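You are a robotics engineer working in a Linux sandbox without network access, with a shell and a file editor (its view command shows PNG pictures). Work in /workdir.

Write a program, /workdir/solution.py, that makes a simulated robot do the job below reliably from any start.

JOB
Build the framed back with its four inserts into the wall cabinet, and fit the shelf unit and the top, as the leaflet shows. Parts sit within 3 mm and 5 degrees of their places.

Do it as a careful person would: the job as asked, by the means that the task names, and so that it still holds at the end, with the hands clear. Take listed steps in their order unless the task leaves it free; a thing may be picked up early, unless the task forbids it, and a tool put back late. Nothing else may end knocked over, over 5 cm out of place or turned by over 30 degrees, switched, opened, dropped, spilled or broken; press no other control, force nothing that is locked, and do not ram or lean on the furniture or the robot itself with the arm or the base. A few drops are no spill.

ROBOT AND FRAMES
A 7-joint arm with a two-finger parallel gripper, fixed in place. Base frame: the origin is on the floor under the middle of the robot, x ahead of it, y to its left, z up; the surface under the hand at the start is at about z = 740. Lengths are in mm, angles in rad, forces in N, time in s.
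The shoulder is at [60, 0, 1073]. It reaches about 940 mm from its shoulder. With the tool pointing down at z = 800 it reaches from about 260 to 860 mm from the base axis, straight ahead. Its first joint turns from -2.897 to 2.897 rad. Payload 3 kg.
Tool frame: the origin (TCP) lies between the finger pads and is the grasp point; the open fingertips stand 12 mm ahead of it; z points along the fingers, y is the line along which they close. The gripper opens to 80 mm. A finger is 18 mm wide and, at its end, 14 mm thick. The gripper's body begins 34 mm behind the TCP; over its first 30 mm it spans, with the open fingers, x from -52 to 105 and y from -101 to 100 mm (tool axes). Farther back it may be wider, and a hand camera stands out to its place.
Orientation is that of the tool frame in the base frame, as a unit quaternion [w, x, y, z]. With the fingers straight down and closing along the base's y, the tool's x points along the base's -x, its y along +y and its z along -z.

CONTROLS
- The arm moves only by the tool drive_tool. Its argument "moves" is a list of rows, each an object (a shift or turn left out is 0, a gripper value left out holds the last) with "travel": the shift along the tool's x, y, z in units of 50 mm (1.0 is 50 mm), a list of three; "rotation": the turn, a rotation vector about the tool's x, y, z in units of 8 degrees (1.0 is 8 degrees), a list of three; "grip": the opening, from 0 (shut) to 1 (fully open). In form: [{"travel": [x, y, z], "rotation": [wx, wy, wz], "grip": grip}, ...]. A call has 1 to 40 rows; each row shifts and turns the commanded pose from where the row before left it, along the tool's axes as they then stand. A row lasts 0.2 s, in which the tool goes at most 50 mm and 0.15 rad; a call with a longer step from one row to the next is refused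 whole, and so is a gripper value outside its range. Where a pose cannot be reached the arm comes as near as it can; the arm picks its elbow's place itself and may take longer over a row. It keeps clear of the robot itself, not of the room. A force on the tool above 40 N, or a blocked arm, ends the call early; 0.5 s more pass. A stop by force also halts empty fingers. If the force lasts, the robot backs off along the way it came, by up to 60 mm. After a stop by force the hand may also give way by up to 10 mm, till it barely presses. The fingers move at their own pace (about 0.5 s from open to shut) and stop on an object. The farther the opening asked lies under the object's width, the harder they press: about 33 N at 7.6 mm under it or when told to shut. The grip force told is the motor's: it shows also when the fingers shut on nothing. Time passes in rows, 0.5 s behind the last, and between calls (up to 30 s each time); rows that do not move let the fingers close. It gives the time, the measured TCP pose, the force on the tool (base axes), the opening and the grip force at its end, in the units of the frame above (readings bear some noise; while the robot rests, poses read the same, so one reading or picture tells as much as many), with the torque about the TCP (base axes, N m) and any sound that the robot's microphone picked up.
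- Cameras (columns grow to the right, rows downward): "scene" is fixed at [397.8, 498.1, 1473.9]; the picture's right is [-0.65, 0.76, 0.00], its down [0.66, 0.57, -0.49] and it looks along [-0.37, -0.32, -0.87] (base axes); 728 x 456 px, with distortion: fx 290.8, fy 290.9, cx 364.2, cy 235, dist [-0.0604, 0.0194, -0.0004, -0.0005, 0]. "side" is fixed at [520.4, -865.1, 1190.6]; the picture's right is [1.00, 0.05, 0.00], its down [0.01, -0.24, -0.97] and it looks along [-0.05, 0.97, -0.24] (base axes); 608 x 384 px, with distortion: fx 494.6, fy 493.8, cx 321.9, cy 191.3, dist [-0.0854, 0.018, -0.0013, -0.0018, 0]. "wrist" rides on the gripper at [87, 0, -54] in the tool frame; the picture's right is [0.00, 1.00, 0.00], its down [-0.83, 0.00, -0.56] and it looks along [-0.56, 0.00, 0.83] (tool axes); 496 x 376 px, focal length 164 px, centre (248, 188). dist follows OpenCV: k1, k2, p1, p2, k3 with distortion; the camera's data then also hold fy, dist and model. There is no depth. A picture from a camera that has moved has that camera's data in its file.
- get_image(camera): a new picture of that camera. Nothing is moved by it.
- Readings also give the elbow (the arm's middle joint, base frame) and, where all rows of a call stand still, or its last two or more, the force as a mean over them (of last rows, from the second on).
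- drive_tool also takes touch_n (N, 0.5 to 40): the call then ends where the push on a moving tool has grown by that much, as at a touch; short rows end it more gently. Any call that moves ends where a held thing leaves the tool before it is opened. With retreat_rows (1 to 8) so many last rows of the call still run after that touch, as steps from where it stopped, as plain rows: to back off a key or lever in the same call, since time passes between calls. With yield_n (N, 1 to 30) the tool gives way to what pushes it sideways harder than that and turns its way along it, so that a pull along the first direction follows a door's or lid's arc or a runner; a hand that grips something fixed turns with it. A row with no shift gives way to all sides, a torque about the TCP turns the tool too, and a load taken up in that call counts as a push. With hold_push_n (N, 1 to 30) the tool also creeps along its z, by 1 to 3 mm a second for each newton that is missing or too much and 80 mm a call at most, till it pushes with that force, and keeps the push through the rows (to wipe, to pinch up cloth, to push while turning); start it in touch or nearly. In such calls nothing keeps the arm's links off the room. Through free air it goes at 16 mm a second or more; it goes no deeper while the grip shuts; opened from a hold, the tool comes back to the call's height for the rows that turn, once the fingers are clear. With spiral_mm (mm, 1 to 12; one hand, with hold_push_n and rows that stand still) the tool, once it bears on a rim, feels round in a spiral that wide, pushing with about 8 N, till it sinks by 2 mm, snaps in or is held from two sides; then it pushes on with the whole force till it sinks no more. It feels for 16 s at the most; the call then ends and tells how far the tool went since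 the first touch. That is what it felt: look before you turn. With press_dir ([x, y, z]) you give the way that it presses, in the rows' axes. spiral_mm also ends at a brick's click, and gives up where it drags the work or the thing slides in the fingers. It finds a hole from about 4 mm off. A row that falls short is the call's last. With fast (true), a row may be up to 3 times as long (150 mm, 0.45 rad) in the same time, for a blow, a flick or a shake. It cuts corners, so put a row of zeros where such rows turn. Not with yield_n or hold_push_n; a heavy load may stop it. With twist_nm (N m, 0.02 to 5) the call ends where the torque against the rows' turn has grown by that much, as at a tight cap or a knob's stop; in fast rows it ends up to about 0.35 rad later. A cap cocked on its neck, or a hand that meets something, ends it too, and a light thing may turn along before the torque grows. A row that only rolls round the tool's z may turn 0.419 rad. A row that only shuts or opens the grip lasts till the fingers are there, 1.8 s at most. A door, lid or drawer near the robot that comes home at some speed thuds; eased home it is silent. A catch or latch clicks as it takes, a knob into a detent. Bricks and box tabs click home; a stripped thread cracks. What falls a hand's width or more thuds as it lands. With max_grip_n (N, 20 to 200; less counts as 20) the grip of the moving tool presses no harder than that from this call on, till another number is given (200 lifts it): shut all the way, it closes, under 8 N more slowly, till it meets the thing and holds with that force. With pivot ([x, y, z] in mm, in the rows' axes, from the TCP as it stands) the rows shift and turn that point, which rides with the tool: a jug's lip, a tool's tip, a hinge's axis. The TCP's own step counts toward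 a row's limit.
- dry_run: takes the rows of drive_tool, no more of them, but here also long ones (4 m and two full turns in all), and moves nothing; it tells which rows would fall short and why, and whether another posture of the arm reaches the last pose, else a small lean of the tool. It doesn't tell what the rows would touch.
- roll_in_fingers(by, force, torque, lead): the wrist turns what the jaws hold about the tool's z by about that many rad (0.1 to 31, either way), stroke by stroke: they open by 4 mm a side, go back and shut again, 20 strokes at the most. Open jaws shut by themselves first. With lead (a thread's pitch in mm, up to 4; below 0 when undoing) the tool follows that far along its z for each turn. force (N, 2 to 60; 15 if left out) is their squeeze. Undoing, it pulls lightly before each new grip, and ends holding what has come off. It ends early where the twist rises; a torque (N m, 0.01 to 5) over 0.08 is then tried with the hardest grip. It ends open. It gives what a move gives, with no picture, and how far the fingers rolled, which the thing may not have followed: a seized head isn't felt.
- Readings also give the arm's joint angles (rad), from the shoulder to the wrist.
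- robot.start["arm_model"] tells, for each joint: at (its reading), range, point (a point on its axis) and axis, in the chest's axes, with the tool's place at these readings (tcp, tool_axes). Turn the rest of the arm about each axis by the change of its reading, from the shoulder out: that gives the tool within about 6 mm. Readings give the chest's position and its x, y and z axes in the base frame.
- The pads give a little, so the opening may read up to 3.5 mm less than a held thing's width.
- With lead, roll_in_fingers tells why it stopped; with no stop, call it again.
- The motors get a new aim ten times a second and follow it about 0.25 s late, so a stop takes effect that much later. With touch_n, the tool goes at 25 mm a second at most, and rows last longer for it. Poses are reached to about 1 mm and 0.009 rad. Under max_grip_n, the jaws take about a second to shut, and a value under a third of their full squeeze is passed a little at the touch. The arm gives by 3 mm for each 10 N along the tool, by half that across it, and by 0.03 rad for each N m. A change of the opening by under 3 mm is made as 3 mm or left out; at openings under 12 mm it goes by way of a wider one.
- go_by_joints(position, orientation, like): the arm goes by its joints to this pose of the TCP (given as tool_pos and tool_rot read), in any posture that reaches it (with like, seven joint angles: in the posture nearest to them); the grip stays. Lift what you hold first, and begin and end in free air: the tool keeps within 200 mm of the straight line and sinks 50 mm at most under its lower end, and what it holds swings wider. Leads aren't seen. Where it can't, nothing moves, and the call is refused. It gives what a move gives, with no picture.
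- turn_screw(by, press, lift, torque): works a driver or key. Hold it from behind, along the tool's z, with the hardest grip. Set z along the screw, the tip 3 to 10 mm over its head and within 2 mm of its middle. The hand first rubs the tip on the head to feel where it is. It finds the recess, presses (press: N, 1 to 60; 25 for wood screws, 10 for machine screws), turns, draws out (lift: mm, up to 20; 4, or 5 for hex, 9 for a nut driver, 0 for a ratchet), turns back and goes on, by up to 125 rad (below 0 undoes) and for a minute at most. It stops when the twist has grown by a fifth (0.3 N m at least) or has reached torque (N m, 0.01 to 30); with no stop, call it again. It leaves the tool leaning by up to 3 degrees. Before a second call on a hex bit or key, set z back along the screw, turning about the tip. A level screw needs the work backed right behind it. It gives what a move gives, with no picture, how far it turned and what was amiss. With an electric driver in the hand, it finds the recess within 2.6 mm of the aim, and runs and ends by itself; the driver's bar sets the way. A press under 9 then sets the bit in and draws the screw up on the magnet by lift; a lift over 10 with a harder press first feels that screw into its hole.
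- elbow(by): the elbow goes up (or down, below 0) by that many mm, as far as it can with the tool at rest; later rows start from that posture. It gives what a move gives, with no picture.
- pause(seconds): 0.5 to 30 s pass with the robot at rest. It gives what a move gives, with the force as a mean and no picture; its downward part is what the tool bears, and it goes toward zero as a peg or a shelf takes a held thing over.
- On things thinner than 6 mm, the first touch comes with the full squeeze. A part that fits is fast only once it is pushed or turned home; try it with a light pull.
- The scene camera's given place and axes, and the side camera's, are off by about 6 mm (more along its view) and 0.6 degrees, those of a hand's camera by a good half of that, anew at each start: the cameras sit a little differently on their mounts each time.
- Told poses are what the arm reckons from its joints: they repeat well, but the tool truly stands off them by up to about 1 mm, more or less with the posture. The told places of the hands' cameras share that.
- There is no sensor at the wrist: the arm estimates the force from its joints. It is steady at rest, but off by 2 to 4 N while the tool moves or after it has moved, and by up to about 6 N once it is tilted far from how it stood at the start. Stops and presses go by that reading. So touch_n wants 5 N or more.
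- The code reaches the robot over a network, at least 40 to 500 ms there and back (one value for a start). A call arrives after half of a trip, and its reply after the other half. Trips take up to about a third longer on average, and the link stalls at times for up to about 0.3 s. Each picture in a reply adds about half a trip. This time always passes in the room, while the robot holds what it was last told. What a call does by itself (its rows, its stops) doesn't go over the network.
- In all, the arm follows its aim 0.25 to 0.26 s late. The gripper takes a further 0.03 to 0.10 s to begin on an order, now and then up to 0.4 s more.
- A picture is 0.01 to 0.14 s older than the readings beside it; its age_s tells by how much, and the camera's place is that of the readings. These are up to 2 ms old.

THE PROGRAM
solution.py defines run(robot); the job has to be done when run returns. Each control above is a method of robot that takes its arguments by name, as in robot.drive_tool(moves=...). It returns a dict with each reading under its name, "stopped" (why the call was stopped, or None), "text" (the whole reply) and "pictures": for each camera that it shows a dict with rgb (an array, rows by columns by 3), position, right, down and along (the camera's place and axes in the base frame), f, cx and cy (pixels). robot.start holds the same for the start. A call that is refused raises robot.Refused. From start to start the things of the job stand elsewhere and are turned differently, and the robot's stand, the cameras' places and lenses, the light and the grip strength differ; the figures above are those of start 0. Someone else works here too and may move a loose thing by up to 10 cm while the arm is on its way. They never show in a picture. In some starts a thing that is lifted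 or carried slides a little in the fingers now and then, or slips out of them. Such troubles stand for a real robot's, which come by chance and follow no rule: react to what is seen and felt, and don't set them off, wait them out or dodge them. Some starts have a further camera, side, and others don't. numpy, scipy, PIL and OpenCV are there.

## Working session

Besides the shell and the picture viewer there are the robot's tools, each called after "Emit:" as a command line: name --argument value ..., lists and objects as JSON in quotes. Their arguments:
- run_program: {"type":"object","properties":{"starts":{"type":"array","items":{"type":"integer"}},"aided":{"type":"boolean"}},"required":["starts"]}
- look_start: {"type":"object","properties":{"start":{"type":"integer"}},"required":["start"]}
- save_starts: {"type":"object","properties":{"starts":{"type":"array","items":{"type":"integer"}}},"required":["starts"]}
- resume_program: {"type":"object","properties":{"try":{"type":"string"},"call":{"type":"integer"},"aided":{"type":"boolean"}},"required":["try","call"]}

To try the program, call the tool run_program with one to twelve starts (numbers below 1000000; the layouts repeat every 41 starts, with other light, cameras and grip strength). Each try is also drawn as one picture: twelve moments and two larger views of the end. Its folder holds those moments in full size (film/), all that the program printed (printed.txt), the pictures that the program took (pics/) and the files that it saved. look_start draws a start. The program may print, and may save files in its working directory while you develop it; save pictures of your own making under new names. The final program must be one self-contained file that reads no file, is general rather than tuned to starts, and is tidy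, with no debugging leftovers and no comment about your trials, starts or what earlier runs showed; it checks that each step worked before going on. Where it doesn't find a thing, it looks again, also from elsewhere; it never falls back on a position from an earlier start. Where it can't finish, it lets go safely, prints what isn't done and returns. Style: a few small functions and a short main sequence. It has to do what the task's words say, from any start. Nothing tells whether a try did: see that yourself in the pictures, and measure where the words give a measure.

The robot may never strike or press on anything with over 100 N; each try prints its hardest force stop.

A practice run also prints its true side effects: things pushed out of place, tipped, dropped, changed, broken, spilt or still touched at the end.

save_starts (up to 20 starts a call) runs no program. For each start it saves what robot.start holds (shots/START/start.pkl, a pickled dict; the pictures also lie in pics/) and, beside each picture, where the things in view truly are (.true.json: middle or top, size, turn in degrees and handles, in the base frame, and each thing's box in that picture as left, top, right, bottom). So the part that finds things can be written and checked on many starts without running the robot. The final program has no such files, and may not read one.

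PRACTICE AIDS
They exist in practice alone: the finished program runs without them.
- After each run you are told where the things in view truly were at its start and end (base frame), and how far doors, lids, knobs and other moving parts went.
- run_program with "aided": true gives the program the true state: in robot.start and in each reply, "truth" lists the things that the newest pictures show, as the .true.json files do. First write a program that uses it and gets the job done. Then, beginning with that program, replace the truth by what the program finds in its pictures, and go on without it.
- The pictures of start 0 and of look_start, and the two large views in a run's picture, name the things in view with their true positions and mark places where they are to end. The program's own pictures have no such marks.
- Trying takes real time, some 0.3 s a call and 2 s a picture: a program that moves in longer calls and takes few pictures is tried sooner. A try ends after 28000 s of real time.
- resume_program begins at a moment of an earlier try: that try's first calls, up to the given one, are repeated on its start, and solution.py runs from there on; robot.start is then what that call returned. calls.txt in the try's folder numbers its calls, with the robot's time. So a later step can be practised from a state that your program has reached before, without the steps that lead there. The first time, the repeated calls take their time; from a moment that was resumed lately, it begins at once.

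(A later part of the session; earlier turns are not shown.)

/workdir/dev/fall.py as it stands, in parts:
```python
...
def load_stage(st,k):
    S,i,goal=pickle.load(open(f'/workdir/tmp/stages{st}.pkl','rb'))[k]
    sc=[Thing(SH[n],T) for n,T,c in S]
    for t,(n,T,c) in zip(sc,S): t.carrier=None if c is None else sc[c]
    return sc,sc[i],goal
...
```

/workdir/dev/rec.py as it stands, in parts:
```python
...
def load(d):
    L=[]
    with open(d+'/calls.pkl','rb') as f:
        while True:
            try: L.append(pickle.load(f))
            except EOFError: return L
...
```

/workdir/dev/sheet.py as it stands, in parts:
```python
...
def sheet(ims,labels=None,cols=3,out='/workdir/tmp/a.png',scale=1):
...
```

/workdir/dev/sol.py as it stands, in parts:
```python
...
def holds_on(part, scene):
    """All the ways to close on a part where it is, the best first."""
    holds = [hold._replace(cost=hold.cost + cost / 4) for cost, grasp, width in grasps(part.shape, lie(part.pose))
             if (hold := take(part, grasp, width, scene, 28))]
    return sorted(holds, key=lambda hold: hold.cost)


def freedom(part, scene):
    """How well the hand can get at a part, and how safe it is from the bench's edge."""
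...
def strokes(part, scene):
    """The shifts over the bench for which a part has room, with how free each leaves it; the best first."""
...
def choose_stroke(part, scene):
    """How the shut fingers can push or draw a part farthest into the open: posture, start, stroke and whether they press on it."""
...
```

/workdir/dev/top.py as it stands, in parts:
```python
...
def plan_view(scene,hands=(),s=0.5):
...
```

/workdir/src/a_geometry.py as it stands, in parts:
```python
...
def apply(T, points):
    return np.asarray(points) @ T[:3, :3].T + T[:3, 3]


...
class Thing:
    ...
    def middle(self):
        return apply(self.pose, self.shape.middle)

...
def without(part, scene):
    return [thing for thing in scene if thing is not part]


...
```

```bash
cd /workdir/dev; cat > t114.py <<'E'
from t113 import *
ims=[];lab=[]
for seed in sys.argv[1:]:
  for st,k,T,r in pickle.load(open(f'/workdir/tmp/near{seed}.pkl','rb')):
    if r[-1] not in('LONG','STUCK'): continue
    sc,part,_=load_stage(st,k); part.place,part.carrier=T,None; o=without(part,sc); C=inv(sc[0].pose)
    t0=time.time(); H=holds_on(part,o); S=strokes(part,o); t1=time.time(); p=choose_stroke(part,o)
    print(st,k,part.name,'holds',len(H),'now',round(freedom(part,o)),[(round(g),*(C[:2,:3]@s).round().astype(int).tolist()) for g,s in S[:5]],len(S),p and (C[:2,:3]@p[2]).round(),round(t1-t0),round(time.time()-t1))
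    im=plan_view(sc,s=.8,hands=[(p[1],0)] if p else ()); px=lambda P:np.c_[(P[:,0]+100)*.8,(1000-P[:,1])*.8].round().astype('i4')
    cv2.polylines(im,[cv2.convexHull(px(apply(T,part.shape.points)))],True,(255,255,0),1); x,y=px(part.middle[None])[0].clip(200,660)
    ims.append(im[y-200:y+200,x-200:x+200]); lab.append(f'{st} k{k}')
sheet(ims,lab,4,scale=.85)
E
timeout 570 python3 t114.py 0 1
```

```text
23 8 muntin holds 0 now -117 [(-45, -113, 140), (-61, -45, 56), (-62, 42, 58), (-125, 28, 23), (-125, 21, 29)] 30 [-36.   4.] 6 24
13 1 stile holds 32 now -49 [(-54, -22, -29), (-54, 22, -28), (-55, -33, -14), (-57, -36, 4), (-63, 33, -13)] 17 [-22. -29.] 6 5
32 4 insert holds 0 now -117 [(-54, 24, 26), (-55, 49, 53), (-56, 229, 71), (-56, 172, 54), (-57, 30, 19)] 9 [30. 19.] 1 2
11 1 stile holds 29 now -53 [(-125, -33, 15), (-125, 29, 21), (-125, 34, 13), (-126, -36, 6), (-126, -36, -4)] 22 None 11 10
31 1 stile holds 33 now -46 [(-49, 36, 4), (-49, 36, -5), (-51, 72, 8), (-54, -36, -4), (-54, -36, 5)] 22 [36.  4.] 2 2
36 3 muntin holds 0 now -117 [(-125, 33, 14), (-125, 36, 5), (-125, 28, 22), (-125, 22, 29), (-125, 13, 33)] 31 [-5. 36.] 7 10
5 1 stile holds 43 now -40 [(-30, 52, -50), (-31, 105, -58), (-33, 86, -83), (-41, 37, -62), (-42, 19, -31)] 37 [ 52. -50.] 4 4
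2 3 muntin holds 16 now -24 [(-21, -33, 13), (-25, -36, 4), (-28, -71, 9), (-29, -29, 22), (-32, -67, 27)] 31 [-36.   4.] 4 5
```

View /workdir/tmp/a.png

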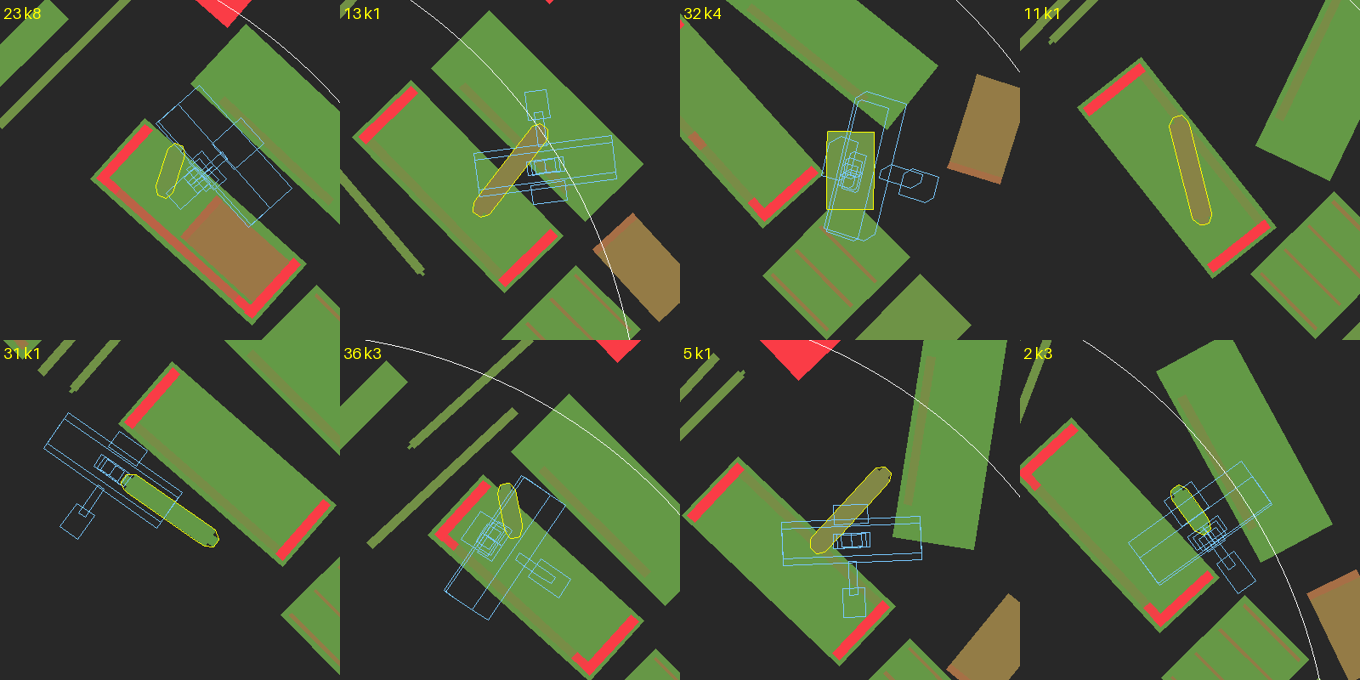

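```bash
cd /workdir && ls && wc -l src/*.py
```

```text
__pycache__
bak
dev
pics
runs
shots
solution.py
src
start0
tmp
  208 src/a_geometry.py
  320 src/b_vision.py
  159 src/c_arm.py
  181 src/d_survey.py
  300 src/e_planning.py
  199 src/f_handling.py
  310 src/g_placing.py
   50 src/h_main.py
 1727 total
```

```bash
cd /workdir && cat src/e_planning.py
```

```text
# ---------------------------------------------------------------- planning

# Where the fingers may take a part: the thickness between them, the grip's frame, shifts along it and up from it.
GRIPS = {BOTTOM_RAIL: (12, pose(z=22), (0, 25, 50, 75, 100, 120, 136), (0, 3)),
         MID_RAIL: (12, pose(z=18), (0, 25, 50, 75, 95, 110), (0, 7)),
         TOP_RAIL: (12, pose(z=18), (0, 25, 50, 75, 100, 120, 136), (0, 7)),
         STILE: (12, pose(x=-5, z=143), (0, 7), (0, 6, 13)),
         MUNTIN: (12, pose(z=54), (0,), (0, 6)),
         INSERT: (4, pose(z=46), (0, 15, 30, 45), (0, 12)),
         SHELF: (10, pose(x=-67, z=88, rz=90), (0, 18, 32), (0, 4)),
         TOP: (12, pose(y=-46, z=28), (0, 25, 50, 75, 100), (0, 4))}
Hold = collections.namedtuple("Hold", "cost grasp width lean opening joints seat")


def ajar(width):
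    """The opening at which the fingers just clear a part."""
    return max(width + 5, 13)


def standing_grasps(shape):
    width, frame, shifts, rises = GRIPS[shape]
    for x, z, turn, tilt in itertools.product({*shifts, *np.negative(shifts)}, rises, (0, 180), (0, -12, 12, -24, 24, -36, -48)):
        cost = (x / (25 if shape is TOP else 35)) ** 2 + z / 4 + abs(tilt) / 12
        yield cost, frame @ pose(x, 0, z, rz=turn) @ DOWN @ pose(ry=tilt), width


def lying_grasps(shape, turn):
    """From above, or slanting so that the hand can give the part a quarter turn; the fingertips just clear the ground."""
    body = Shape(shape.hull[0]) if shape is SHELF else shape
    for heading in range(0, 360, 90):
        frame = inv(resting(body, pose(rz=heading) @ turn))
        length, width, height = abs((body.high - body.low) @ frame[:3, :3])
        shifts = {0} | {side * (length / 2 - end) for side in (1, -1) for end in (8, 22, 45, 65) if end < length / 2}
        for x, tilt in itertools.product(shifts if width < 72 else (), (0, 20, 42, -48)):
            fingertip = 12 * np.cos(np.radians(tilt)) + 9 * np.sin(np.radians(abs(tilt)))
            z = max(height - 18, fingertip + height / 5)
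            yield abs(x) / 40 + abs(tilt) / 20 - 5, frame @ pose(x, 0, z) @ DOWN @ pose(ry=tilt), width


@functools.cache
def grasps(shape, way):
    """Costs, tool poses in its frame and widths for taking a part that lies in one of the ways; the best first."""
    found = lying_grasps(shape, LIES[way]) if way else standing_grasps(shape)
    return sorted(((cost, grasp, width) for cost, grasp, width in found
                   if gap(Thing(hand(round(ajar(width))), grasp), Thing(shape, np.eye(4))) > 2), key=lambda f: f[0])


def reach(tool, height, opening, scene, limit=99, start=None):
    """Cost and posture for coming straight down from a height to a pose, or to the start of a short way there.

    There is no posture where the cost is over the limit; lack of room costs 100.
    """
    def tightness(room):
        return max(0, 12 - room) / 3 + max(0, 3 - room) * 3 + 100 * (room <= 0)

    base, near = tightness(hand_room(tool, opening, scene)), [tool] if start is None else [tool, start]
    best, tools = (limit - base, None), near + [raised(near[-1], height * share) for share in (0.5, 1)]
    for extra, joints in enumerate(postures(tool) if best[0] > 0 else ()):
        way = [joints]
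        while len(way) < len(tools) and way[-1] is not None:
            way.append(solve(tools[len(way)], way[-1]))
        if way[-1] is not None:
            margin = np.minimum(way - JOINT_LOW, JOINT_HIGH - way).min()
            room = min(arm_room(q, scene) for q in way[:len(near)])
            best = min(best, (extra + tightness(room - 3) + max(0, 0.2 - margin) * 20, way[-1]), key=lambda b: b[0])
        if best[0] <= extra + 1:
            break
    return (np.inf, None) if best[1] is None else (base + best[0], best[1])


def descent(tool, height, arm, scene, start=None):
    """The best posture for coming down to a pose, however tight it is."""
    if (joints := reach(tool, height, arm.opening, scene, np.inf, start)[1]) is None:
        raise Trouble("the place is out of reach")
    return joints


def take(part, grasp, width, scene, limit):
    """The best way to close on a part with a grasp, or None; on a loose one, the hand may be offset or lean sideways."""
    loose, best = not part.carrier and width < 40, None
    for y, roll in ((0, 0), (1.5, 0), (-1.5, 0), (0, 9), (0, -9), (0, 18), (0, -18))[:7 if loose else 1]:
        lean, opening, extra = pose(y=y, rx=roll), ajar(width) + abs(roll) / 2.2, abs(y) + abs(roll) / 1.5
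        if extra < limit:
            cost, joints = reach(part.pose @ grasp @ lean, 90, opening, scene, limit - extra)
            if joints is not None:
                best, limit = Hold(cost + extra, grasp, width, lean, opening, joints, None), cost + extra
    return best


def on_bench(part, scene):
    """Whether at least the middle half of a part is over the bench."""
    points = apply(inv(first(FURNITURE, scene).pose) @ part.pose, (part.shape.points + part.shape.middle) / 2)
    return ((BENCH_TOP.low - 20 < points) & (points < BENCH_TOP.high + 10))[:, :2].all()


def ground(part):
    """The frame on the bench under a part."""
    return pose(*part.middle[:2], BENCH, rz=direction((part.pose @ inv(LIES[lie(part.pose)]))[:, 0]))


def spots(part, turn, scene):
    """Free places on the bench for a part that is turned so, the nearest first."""
    here = ground(part)
    room = 12 if lie(part.pose) else min(8, *(gap(part, thing) - 1 for thing in scene))
    steps = (0, 35, -35, 70, -70, 110, -110, 160, -160, 220, -220, 300, -300)
    for x, y, yaw in sorted(itertools.product(steps, steps, (0, 25, -25, 60, -60, 90)), key=lambda m: norm(np.multiply(m, (1, 1, 2)))):
        spot = Thing(part.shape, here @ pose(x, y, rz=yaw) @ resting(part.shape, turn))
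        if on_bench(spot, scene) and all(gap(spot, thing, 13) > room for thing in scene):
            yield spot


def vacant(seats, scene):
    return [seat for seat in seats if all(norm(t.middle - seat.middle) > 35 for t in riders(seat.carrier, scene))]


def stands(part, scene):
    """Seats in a rack or on the bench in which a quarter turn stands a fallen part upright, or at least on end."""
    shape, way = part.shape, lie(part.pose)
    on_end = way == 1 or (way > 3 and shape not in POSTS)
    turns = LIES[2:4] if on_end else LIES[:1 + (shape in REVERSIBLE)]
    if shape in FLAT or (shape is MID_RAIL and on_end):
        rack = first(POST_RACK if shape in POSTS else INSERT_RACK, scene)
        sockets = [Thing(kind, place, rack) for kind, place in CONTENTS[rack.shape] if kind in (shape, INSERT)]
        return [Thing(shape, raised(socket.place, 6 * (shape is MID_RAIL)) @ resting(shape, turn), rack)
                for socket in vacant(sockets, scene) for turn in turns]
    return [spot for turn in turns for spot in itertools.islice(spots(part, turn, scene), 0, 40, 5)]


def choose_hold(part, seats, scene, limit):
    """The hold that best suits both where a part is and one of its seats, or None; a fallen part's seats are its stands."""
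    best, turns = None, (0, 180)[:1 + (part.shape in SYMMETRIC)]
    drop = 3 * (part.shape is STILE and limit > 15)         # at a pinch, a stile falls the last bit by itself
    seats = [Thing(seat.shape, seat.place @ pose(rz=turn), seat.carrier)
             for seat in (stands(part, scene) if lie(part.pose) else seats) for turn in turns]
    for cost, grasp, width in grasps(part.shape, lie(part.pose)):
        goals = [(seat, goal) for seat in seats if (goal := raised(seat.pose @ grasp, drop))[2, 2] < -0.6]
        hold = cost < limit and goals and take(part, grasp, width, scene, limit - cost)
        for seat, goal in goals if hold else ():
            blind = seat.carrier and ((seat.place @ grasp)[0, 0] * seat.place[0, 3] > 20 or goal[2, 0] > 0.6)
            total = cost + hold.cost + 8 * bool(blind) + 6 * bool(hold.lean[1, 2])
            height = 225 - seat.place[2, 3] if seat.carrier is scene[0] else 70
            if total < limit and (total := total + reach(goal, height, ajar(width), scene, limit - total)[0]) < limit:
                best, limit = hold._replace(cost=total, seat=seat), total
    return best


def free_way(tools, joints, opening, scene):
    """Whether arm and hand have room as the tool goes on from a posture through some poses."""
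    for tool in tools:
        joints = solve(tool, joints)
        if joints is None or arm_room(joints, scene) < 5 or hand_room(tool, opening, scene) < 1:
            return False
    return True


def passable(part, hold, spot, height, scene):
    """Whether a held part can go to a spot and be let go there: straight at a height over the bench, or else by the joints."""
    start, goal = part.pose @ hold.grasp @ hold.lean, spot.pose @ hold.grasp
    if height is None:
        return reach(goal, 90, hold.opening, scene, 15)[1] is not None
    room = min(5, *(gap(part, thing) - 1 for thing in scene))
    tools = between(raised(start, height), raised(goal, height), 15, 6) + [goal, raised(goal, 80)]
    return free_way(tools, hold.joints, hold.opening, scene) and all(
        gap(Thing(part.shape, tool @ inv(hold.grasp)), thing, 6) >= room for tool in tools for thing in scene)


def choose_shift(part, seats, scene, later):
    """How to shift a part, or one beside it, such that it can be taken to its seat in a later scene; or None."""
    later = without(part, later)
    for thing in [part] + [t for t in later if t.shape in GRIPS and not t.carrier and gap(part, t) < 25]:
        way, others = lie(thing.pose), without(thing, scene)
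        holds = holds_on(thing, others)
        for spot in spots(thing, LIES[way], others) if holds else ():
            moved, rest = (spot, later) if thing is part else (part, without(thing, later) + [spot])
            for height, hold in itertools.product((0.5, 50, 130, None), holds[:12]) if choose_hold(moved, seats, rest, 12) else ():
                balanced = thing.shape is not TOP or abs(hold.grasp[0, 3]) < 60
                if (height == 0.5 or balanced) and passable(thing, hold, spot, height, others):
                    return thing, hold, spot, height
    return None


def holds_on(part, scene):
    """All the ways to close on a part where it is, the best first."""
    holds = [hold._replace(cost=hold.cost + cost / 4) for cost, grasp, width in grasps(part.shape, lie(part.pose))
             if (hold := take(part, grasp, width, scene, 28))]
    return sorted(holds, key=lambda hold: hold.cost)


def freedom(part, scene):
    """How well the hand can get at a part, and how safe it is from the bench's edge."""
    holds = (take(part, grasp, width, scene, 16) for _, grasp, width in grasps(part.shape, lie(part.pose)))
    hardship = next((hold.cost for hold in holds if hold), 80)
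    middle = apply(inv(first(FURNITURE, scene).pose), part.middle)
    brink = min(50, *(middle - BENCH_TOP.low)[:2], *(BENCH_TOP.high - middle)[:2])
    return min(gap(part, thing, 30) for thing in scene) + brink - max(700, norm((part.middle - SHOULDER)[:2])) / 8 - hardship


def strokes(part, scene):
    """The shifts over the bench for which a part has room, with how free each leaves it; the best first."""
    found, rooms = [], [min(gap(part, thing), 2) - 2.5 for thing in scene]
    settled = ground(part) @ resting(part.shape, LIES[lie(part.pose) or 4 * (part.shape in FLAT)])
    for angle in direction(part.pose[:, part.shape.long]) + np.arange(0, 360, 15):
        for far in range(12, 301, 12):
            stroke = far * pose(rz=angle)[:3, 0]
            moved = Thing(part.shape, pose(*stroke) @ part.pose)
            if not on_bench(moved, scene) or any(gap(moved, thing, 2) < room for thing, room in zip(scene, rooms)):
                break
            if far in (36, 72, 120, 180, 240, 300):
                found.append((freedom(Thing(part.shape, pose(*stroke) @ settled), scene) - far / 8, stroke))
    return sorted(found, key=lambda f: -f[0])


def touches(part, stroke):
    """Costs and tool poses for the shut fingers to come down on a part, or just behind it, before a stroke; the best first."""
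    frame = pose(*part.middle[:2], rz=direction(stroke))
    points, found = apply(inv(frame) @ part.pose, part.shape.points), []
    lengthwise = (inv(frame) @ part.pose)[:3, part.shape.long] * part.shape.radius
    leans = [(0, 0), *itertools.product((22, 45), range(0, 360, 45))]
    for (lean, azimuth), heading in itertools.product(leans, range(0, 360, 90)):
        turn = pose(rz=azimuth) @ pose(ry=lean) @ pose(rz=heading - azimuth) @ DOWN
        tips = apply(turn, fingers(0).points)
        lowest = tips[tips[:, 2] < tips[:, 2].min() + 1].mean(0)
        for y in (0, 9, -9, 20, -20):
            if len(band := points[abs(points[:, 1] - y) < 12]):
                rear = band[band[:, 0] < band[:, 0].min() + 8]
                z = max(BENCH + 1.3, rear[:, 2].min() * 0.7 + rear[:, 2].max() * 0.3) - tips[:, 2].min()
                x = rear[:, 0].min() - 5 - tips[tips[:, 2] + z < band[:, 2].max() + 5, 0].max()
                found.append((lean / 5 + abs(y) / 3, frame @ pose(x, y - lowest[1], z) @ turn, False))
        for share in (0, 0.35, -0.35, 0.7, -0.7, 0.92, -0.92) if norm(stroke) < 130 else ():
            x, y, _ = share * lengthwise
            top = points[norm(points[:, :2] - (x, y), axis=1) < 38, 2].max()
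            found.append((20 + lean / 5 + 20 * abs(share), frame @ pose(*(x, y, top) - lowest) @ turn, True))
    return sorted(found, key=lambda f: f[0])


def choose_stroke(part, scene):
    """How the shut fingers can push or draw a part farthest into the open: posture, start, stroke and whether they press on it."""
    best, plan = freedom(part, scene) - 60, None
    for gain, stroke in strokes(part, scene)[:30]:
        for cost, start, pressing in touches(part, stroke):
            if gain - cost <= best:
                break
            joints = reach(start, 60, 0, scene if pressing else scene + [part], 16)[1]
            if joints is not None and free_way(between(start, pose(*stroke) @ start, 15, 6), joints, 0, scene):
                best, plan = gain - cost, (joints, start, stroke, pressing)
    return plan


def choose_part(shape, seats, scene):
    """The loose part of a shape to go next and its hold, if it has a good one: a fallen one, or else the farthest."""
    parts = sorted((t for t in scene if t.shape is shape and not in_cabinet(t)), key=lambda t: -norm(t.middle - SHOULDER))
    parts = [part for part in parts if lie(part.pose) or not part.carrier] or parts
    for limit, part in itertools.product((15, 28) if shape in FLAT else (15,), parts):
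        if hold := choose_hold(part, seats, without(part, scene), limit):
            return part, hold
    return parts[0], None


def overhead(joints, height):
    """The posture with the tool turned about the same way, but at a height and well within reach."""
    tool = link_poses(joints)[-1]
    radius = np.clip(norm((tool[:3, 3] - SHOULDER)[:2]), 380, 540)
    tool[:3, 3] = viewpoint(bearing(tool[:3, 3]), radius, height)[:3, 3]
    return next((q for turn in (0, 25, -25, 50, -50) if (q := solve(tool @ pose(rz=turn), joints)) is not None), joints)


def room_along(arm, postures, scene):
    """How near arm, hand and load come to anything while they swing through some postures."""
    steps = [q for a, b in zip(postures, postures[1:]) for q in np.linspace(a, b, int(abs(b - a).max() / 0.06) + 1)]
    return min(min(arm_room(q, scene), hand_room(link_poses(q)[-1], arm.opening, scene, arm.load)) for q in steps)


def in_the_open(arm, joints, height, scene):
    """The posture raised straight up till it has room all round and is at least so high, as far as the arm reaches."""
    while link_poses(joints)[-1][2, 3] < BENCH + height or room_along(arm, [joints] * 2, scene) < 30:
        if (higher := solve(raised(link_poses(joints)[-1], 20), joints)) is None:
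            break
        joints = higher
    return joints


def travel(arm, goal, scene):
    """Go to a posture: straight up out of a narrow place, by the joints through free air, and straight down."""
    room, route = 5, None
    for low, high in ((0, 460), (300, 460), (480, 560)):
        start, end = (in_the_open(arm, joints, low, scene) for joints in (arm.joints, goal))
        for stops in ([], [end], [start], [start, end]):
            way = [start, *(overhead(stop, high) for stop in stops), end]
            if room < 26 and (here := room_along(arm, way, scene)) > room:
                room, route = here, way
    print("   travel", round(room), route and len(route), route and [round((link_poses(a)[-1] - link_poses(b)[-1])[2, 3]) for a, b in ((route[0], arm.joints), (route[-1], goal))])
    if not route or (route[0] is not arm.joints and arm.slide(link_poses(route[0])[-1], step=20)):
        raise Unreachable("the arm finds no free way")
    for start, end in zip(route, route[1:]):    # the robot may take a way of its own on a long swing, which a load cannot afford
        for joints in np.linspace(start, end, 2 + int(abs(end - start).max() / 0.8) * bool(arm.load))[1:]:
            arm.swing(joints)
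    if route[-1] is not goal and arm.slide(link_poses(goal)[-1], step=20, touch_n=15):
        raise Unreachable("the hand meets something on its way down")
```

```bash
cd /workdir && cat src/f_handling.py src/h_main.py
```

```text
# ---------------------------------------------------------------- picking up

def steer(arm, target, **options):
    """Bring the load, or else the tool, to a pose, making good what the moves before missed by."""
    held = arm.load.place if arm.load else np.eye(4)
    tool = pose(*arm.lag) @ target @ inv(held)
    stopped = arm.slide(tool, step=np.clip(norm((tool - arm.aim)[:3, 3]) / 4, 1.5, 6), **options)
    if not stopped:
        arm.lag = (arm.lag + 0.6 * (target - arm.pose @ held)[:3, 3]).clip(-1, 1) * (1, 1, 0)
    return stopped


def sight(part, views, scene, sigma=RESTING):
    """Fit a part that waits. One in a rack is seen edge-on, so the rack and its neighbours tell where it is."""
    if part.carrier:
        fit(part.carrier, views, scene, np.multiply(sigma, 0.6), carried=riders(part.carrier, scene))
        return fit(Thing(part.shape, part.pose), views, without(part, scene), (0.2, 0.5, 0.2, 0.5, 0.1, 0.3))
    score = fit(part, views, scene, sigma)
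    if sigma is RESTING and part.shape in (*RAILS, STILE, TOP) and (shift := slid(part, views)).any():
        part.pose = part.pose @ pose(*shift)
        return fit(part, views, scene, sigma)
    return score


def look_at(arm, point, heading, scene):
    """A close view of a point from one side, as a list that is empty if the hand has no room there."""
    for height in (100, 170, 250):
        if (joints := reach(pose(*point, rz=heading) @ pose(-70, 0, height) @ DOWN, 0, arm.opening, scene, 3)[1]) is not None:
            with contextlib.suppress(Unreachable):
                travel(arm, joints, scene)
                return [arm.look()]
    return []


def side_view(arm, rail, scene):
    """A view across a rail, which shows both its ends."""
    across = direction(rail.pose[:, 0]) + 90
    across += 180 * (np.cos(np.radians(across - bearing(rail.middle))) < 0)
    return look_at(arm, rail.middle, across, scene) or look_at(arm, rail.middle, across + 180, scene)


def falls(thing, views, scene, radius):
    """Guesses at where a thing is now: by its outline as it stands or lies level, and by its silhouette as it lies anyhow."""
    shape, silhouettes = thing.shape, Silhouettes(thing.shape, views, scene)
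    ways = (4,) if shape in FLAT else (0, 4) if shape in RAILS else (0, 4, 5) if shape is SHELF else (0,)
    rests = [raised(resting(shape, LIES[way]), BENCH + z) for way in ways for z in (0, 14)[:1 + (shape in RAILS + FLAT)]]
    places = [place for rest in rests for _, place in candidates(shape, rest, views, thing.middle, radius)]
    places += silhouettes.search(thing.middle, radius) + [thing.pose] * bool(thing.carrier)
    return [(silhouettes.likeness(place), place) for place in places]


def strayed(views, scene, least):
    """The things that are loose on the bench and not where some views should show them."""
    shown = [t for t in scene if t.shape in (CARCASS, *GRIPS) and not t.carrier and in_sight(t, views, scene)]
    scores = [fit(Thing(t.shape, t.pose), views, without(t, scene), (1.5, 1.5, 0.7, 0.15, 0.15, 0.5)) for t in shown]
    print("   watch", [(t.name, round(float(s), 2)) for t, s in zip(shown, scores)])
    return [t for t, score in zip(shown, scores) if score < least]


def relocate(arm, thing, views, radius, known, scene, least):
    """Find a thing among the known ones in some views, and measure it closely if it has fallen; returns whether it is found."""
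    if sight(thing, views, known) > 0.7:
        return True
    found = Thing(thing.shape, thing.pose)
    if not locate(found, falls(found, views, known, radius), views, known, least - 0.1):
        return False
    print("! found again", thing.name, offset(thing.pose, found.pose), found.pose[2, :3])
    if found.pose[2, 2] < 0.999 or thing.shape in FLAT:
        headings = bearing(found.middle) + np.arange(0, 360, 90)
        views = views[-3:] + [view for heading in headings for view in look_at(arm, found.middle, heading, scene)]
        if not locate(found, [(0.6, found.pose)] + falls(found, views, known, thing.shape.radius / 2), views, known, least):
            return False
        print("! measured", thing.name, offset(thing.pose, found.pose), found.pose[2, :3])
    thing.carrier, thing.pose = None if lie(found.pose) else thing.carrier, found.pose
    return True


def find_again(arm, thing, scene):
    """Look for a thing and any that it has knocked: around the place where it was, and then from farther off."""
    azimuth, radius, views = bearing(thing.middle), min(norm((thing.middle - SHOULDER)[:2]), 660), []
    for turn, height, search, least in ((0, 320, 220, 1.15), (20, 400, 350, 1.05), (45, 400, 700, 0.95)):
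        for side in (-1, 0, 1):
            for joints in itertools.islice(postures(viewpoint(azimuth - side * turn, radius, height, 70 * side)), 1):
                with contextlib.suppress(Unreachable):
                    travel(arm, joints, scene)
                    views.append(arm.look())
                    views[-1].free &= ~views[-1].cover([arm.load] if arm.load else [], 3)
        lost = [thing] + strayed(views, without(thing, scene), 0.5)
        known = [t for t in scene if t not in lost]
        for one in sorted(lost, key=lambda t: -t.shape.radius):
            known += [one] * relocate(arm, one, views, search, known, scene, least if one is thing else 1.15)
        if thing in known:
            return
    raise Trouble(f"the {thing.name} is not found")


def seize(arm, part, hold, scene):
    """Close the fingers on a part and return True, or else find anew what was not in its place."""
    arm.grip(hold.opening)
    views = side_view(arm, part, scene) if part.shape in RAILS and not part.carrier else []
    travel(arm, hold.joints, scene)
    arm.lag[:] = 0
    views.append(arm.look())
    before = part.pose  # dev
    expected, score, lost = part.middle, sight(part, views, scene), strayed(views[-1:], scene, 0.3)
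    print("   far fit %.2f" % score, offset(before, part.pose))
    there = score > 0.5 and not lost and norm(part.middle - expected) < 15
    if there and not arm.slide(raised(part.pose @ hold.grasp @ hold.lean, 40), step=10, touch_n=15):
        views.append(arm.look())
        before = part.pose  # dev
        sight(part, views, scene, (1, 1, 0.7, 0.15, 0.15, 0.5))
        score = fit(Thing(part.shape, part.pose), views[-1:], without(part, scene), (0.3, 0.5, 0.3, 0.3, 0.1, 0.3))
        print("   near fit %.2f" % score, offset(before, part.pose))
        if score > 0.3 and not steer(arm, part.pose @ hold.grasp @ hold.lean, touch_n=15):
            arm.grip(0)
            missed = offset(part.pose @ hold.grasp @ hold.lean, arm.pose)
            print("   gripped", arm.opening, missed)
            if -2.5 < arm.opening - hold.width < 2.5 + 12 * abs(hold.lean[1, 2]):
                arm.load, arm.home = part, Thing(part.shape, part.place, part.carrier)
                part.place, part.carrier = inv(hold.grasp @ pose(missed[0], 0, missed[2], ry=missed[4])), arm
                scene.remove(part)
                return True
            arm.grip(hold.opening)
    arm.slide(link_poses(hold.joints)[-1])
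    for thing in lost or [part]:
        find_again(arm, thing, scene)
    return False


def release(arm, seat, scene):
    """Open the fingers and draw them off upward till they are above the load, which stays in a seat."""
    part, arm.load = arm.load, None
    arm.grip(ajar(arm.opening))
    part.place, part.carrier = seat.place, seat.carrier
    scene.append(part)
    arm.slide(raised(arm.pose, 30), step=10)
    arm.slide(raised(arm.aim, max(50, apply(part.pose, part.shape.points)[:, 2].max() + 25 - arm.aim[2, 3])))


def shift(arm, plan, scene):
    """Drag or carry a part to another spot on the bench; returns whether the hand got hold of it."""
    part, hold, spot, height = plan
    print("   shift", part.name, round(hold.cost, 1), offset(DOWN, hold.grasp), offset(np.eye(4), hold.lean), offset(part.pose, spot.pose), height)
    if not seize(arm, part, hold, scene):
        return False
    goal = raised(spot.pose, np.clip(part.middle[2] - spot.middle[2], -1, 1)) @ inv(part.place)
    arm.slide(raised(arm.aim, height or 90), step=10)
    if height:
        arm.slide(raised(goal, height), raised(goal, -1 * (height > 1)), step=6, touch_n=12)
    else:
        insert(arm, spot, scene)
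    release(arm, Thing(part.shape, part.pose), scene)
    return True


def rake(arm, part, scene):
    """Push a part that the fingers cannot get round into the open, or draw it there by pressing on it."""
    before = part.pose
    find_again(arm, part, scene)
    if norm(offset(before, part.pose)) > 8:
        return
    if not (plan := choose_stroke(part, without(part, scene))):
        raise Trouble(f"the hand cannot get at the {part.name}")
    joints, start, stroke, pressing = plan
    print("! rake", part.name, start[:3, 3], start[:3, 2], stroke, pressing)
    arm.grip(0)
    travel(arm, joints, scene)
    arm.slide(raised(start, 3 * pressing), step=10, touch_n=8)
    if pressing:
        arm.slide(*[arm.aim] * 10, pose(*stroke) @ arm.aim, step=3, hold_push_n=8, press_dir=list(-start[2, :3]))
    else:
        arm.slide(pose(*stroke) @ raised(arm.aim, 0.5), step=5, touch_n=10)
    moved = (arm.pose - start)[:2, 3] / (1 + pressing)
    arm.slide(pose(*-5 * stroke / norm(stroke)) @ raised(arm.aim, 5), raised(arm.aim, 80), step=20)
    part.place, part.carrier = pose(*moved) @ part.pose, None
    find_again(arm, part, scene)


def fetch(arm, shape, seats, scene):
    """Pick up a part of a shape, after shifting it if it lies badly; returns the seat that the hold suits."""
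    for _ in range(9):
        part, hold = choose_part(shape, seats, scene)
        if not hold and not part.carrier and (plan := choose_shift(part, seats, scene, scene)):
            shift(arm, plan, scene)
            continue
        hold = hold or choose_hold(part, seats, without(part, scene), 28)
        if not hold:
            rake(arm, part, scene)
            continue
        print("   hold", part.name, round(hold.cost, 1), offset(DOWN, hold.grasp), offset(np.eye(4), hold.lean))
        if seize(arm, part, hold, scene):
            arm.slide(raised(arm.aim, 30), step=10, touch_n=20)
            arm.slide(raised(arm.aim, 60))
            for thing in (part, arm.home, hold.seat) if lie(hold.seat.pose) == 1 else ():
                thing.place = thing.place @ resting(shape, LIES[1])         # the same either way up
            return hold.seat
    raise Trouble(f"the {NAMES[shape]} cannot be picked up")


# ---------------------------------------------------------------- the job

def open_seats(shape, places, scene):
    return vacant([Thing(shape, place, scene[0]) for place in places], scene)


def make_room(arm, steps, scene):
    """Shift in good time the parts that the hand could not get at later."""
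    later = list(scene)
    for seat in [seat for shape, places in steps for seat in open_seats(shape, places, scene)]:
        for _ in range(3):
            part, hold = choose_part(seat.shape, [seat], later)
            plan = not hold and not part.carrier and choose_shift(part, [seat], scene, later)
            try:
                if not plan or shift(arm, plan, scene):
                    break
            except Dropped:
                recover(arm, scene)
        later = without(part, later) + [seat]


def build(arm, steps, scene):
    for shape, places in steps:
        while seats := open_seats(shape, places, scene):
            install(arm, shape, seats, scene)


def give_up(arm, scene, trouble):
    """Put down what the hand holds, lift the hand clear and tell what is left to do."""
    with contextlib.suppress(Trouble, arm.robot.Refused):
        if arm.load:
            put_back(arm, scene)
    with contextlib.suppress(Trouble, arm.robot.Refused):
        if arm.load:
            arm.slide(raised(arm.aim, BENCH - arm.load.middle[2]), step=5, touch_n=6)
            release(arm, Thing(arm.load.shape, arm.load.pose), scene)
        arm.slide(raised(arm.pose, 60), step=15)
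    left = [NAMES[shape] for shape, places in FRAME + FILLING for _ in (open_seats(shape, places, scene) if scene else places)]
    print(f"Not done, as {trouble}. Still to fit: {', '.join(left) or 'nothing'}.")


def run(robot):
    arm, scene = Arm(robot), []
    try:
        survey(arm, scene)
        build(arm, FRAME, scene)
        make_room(arm, FILLING, scene)
        build(arm, FILLING, scene)
    except (Trouble, robot.Refused) as trouble:
        give_up(arm, scene, trouble)
```

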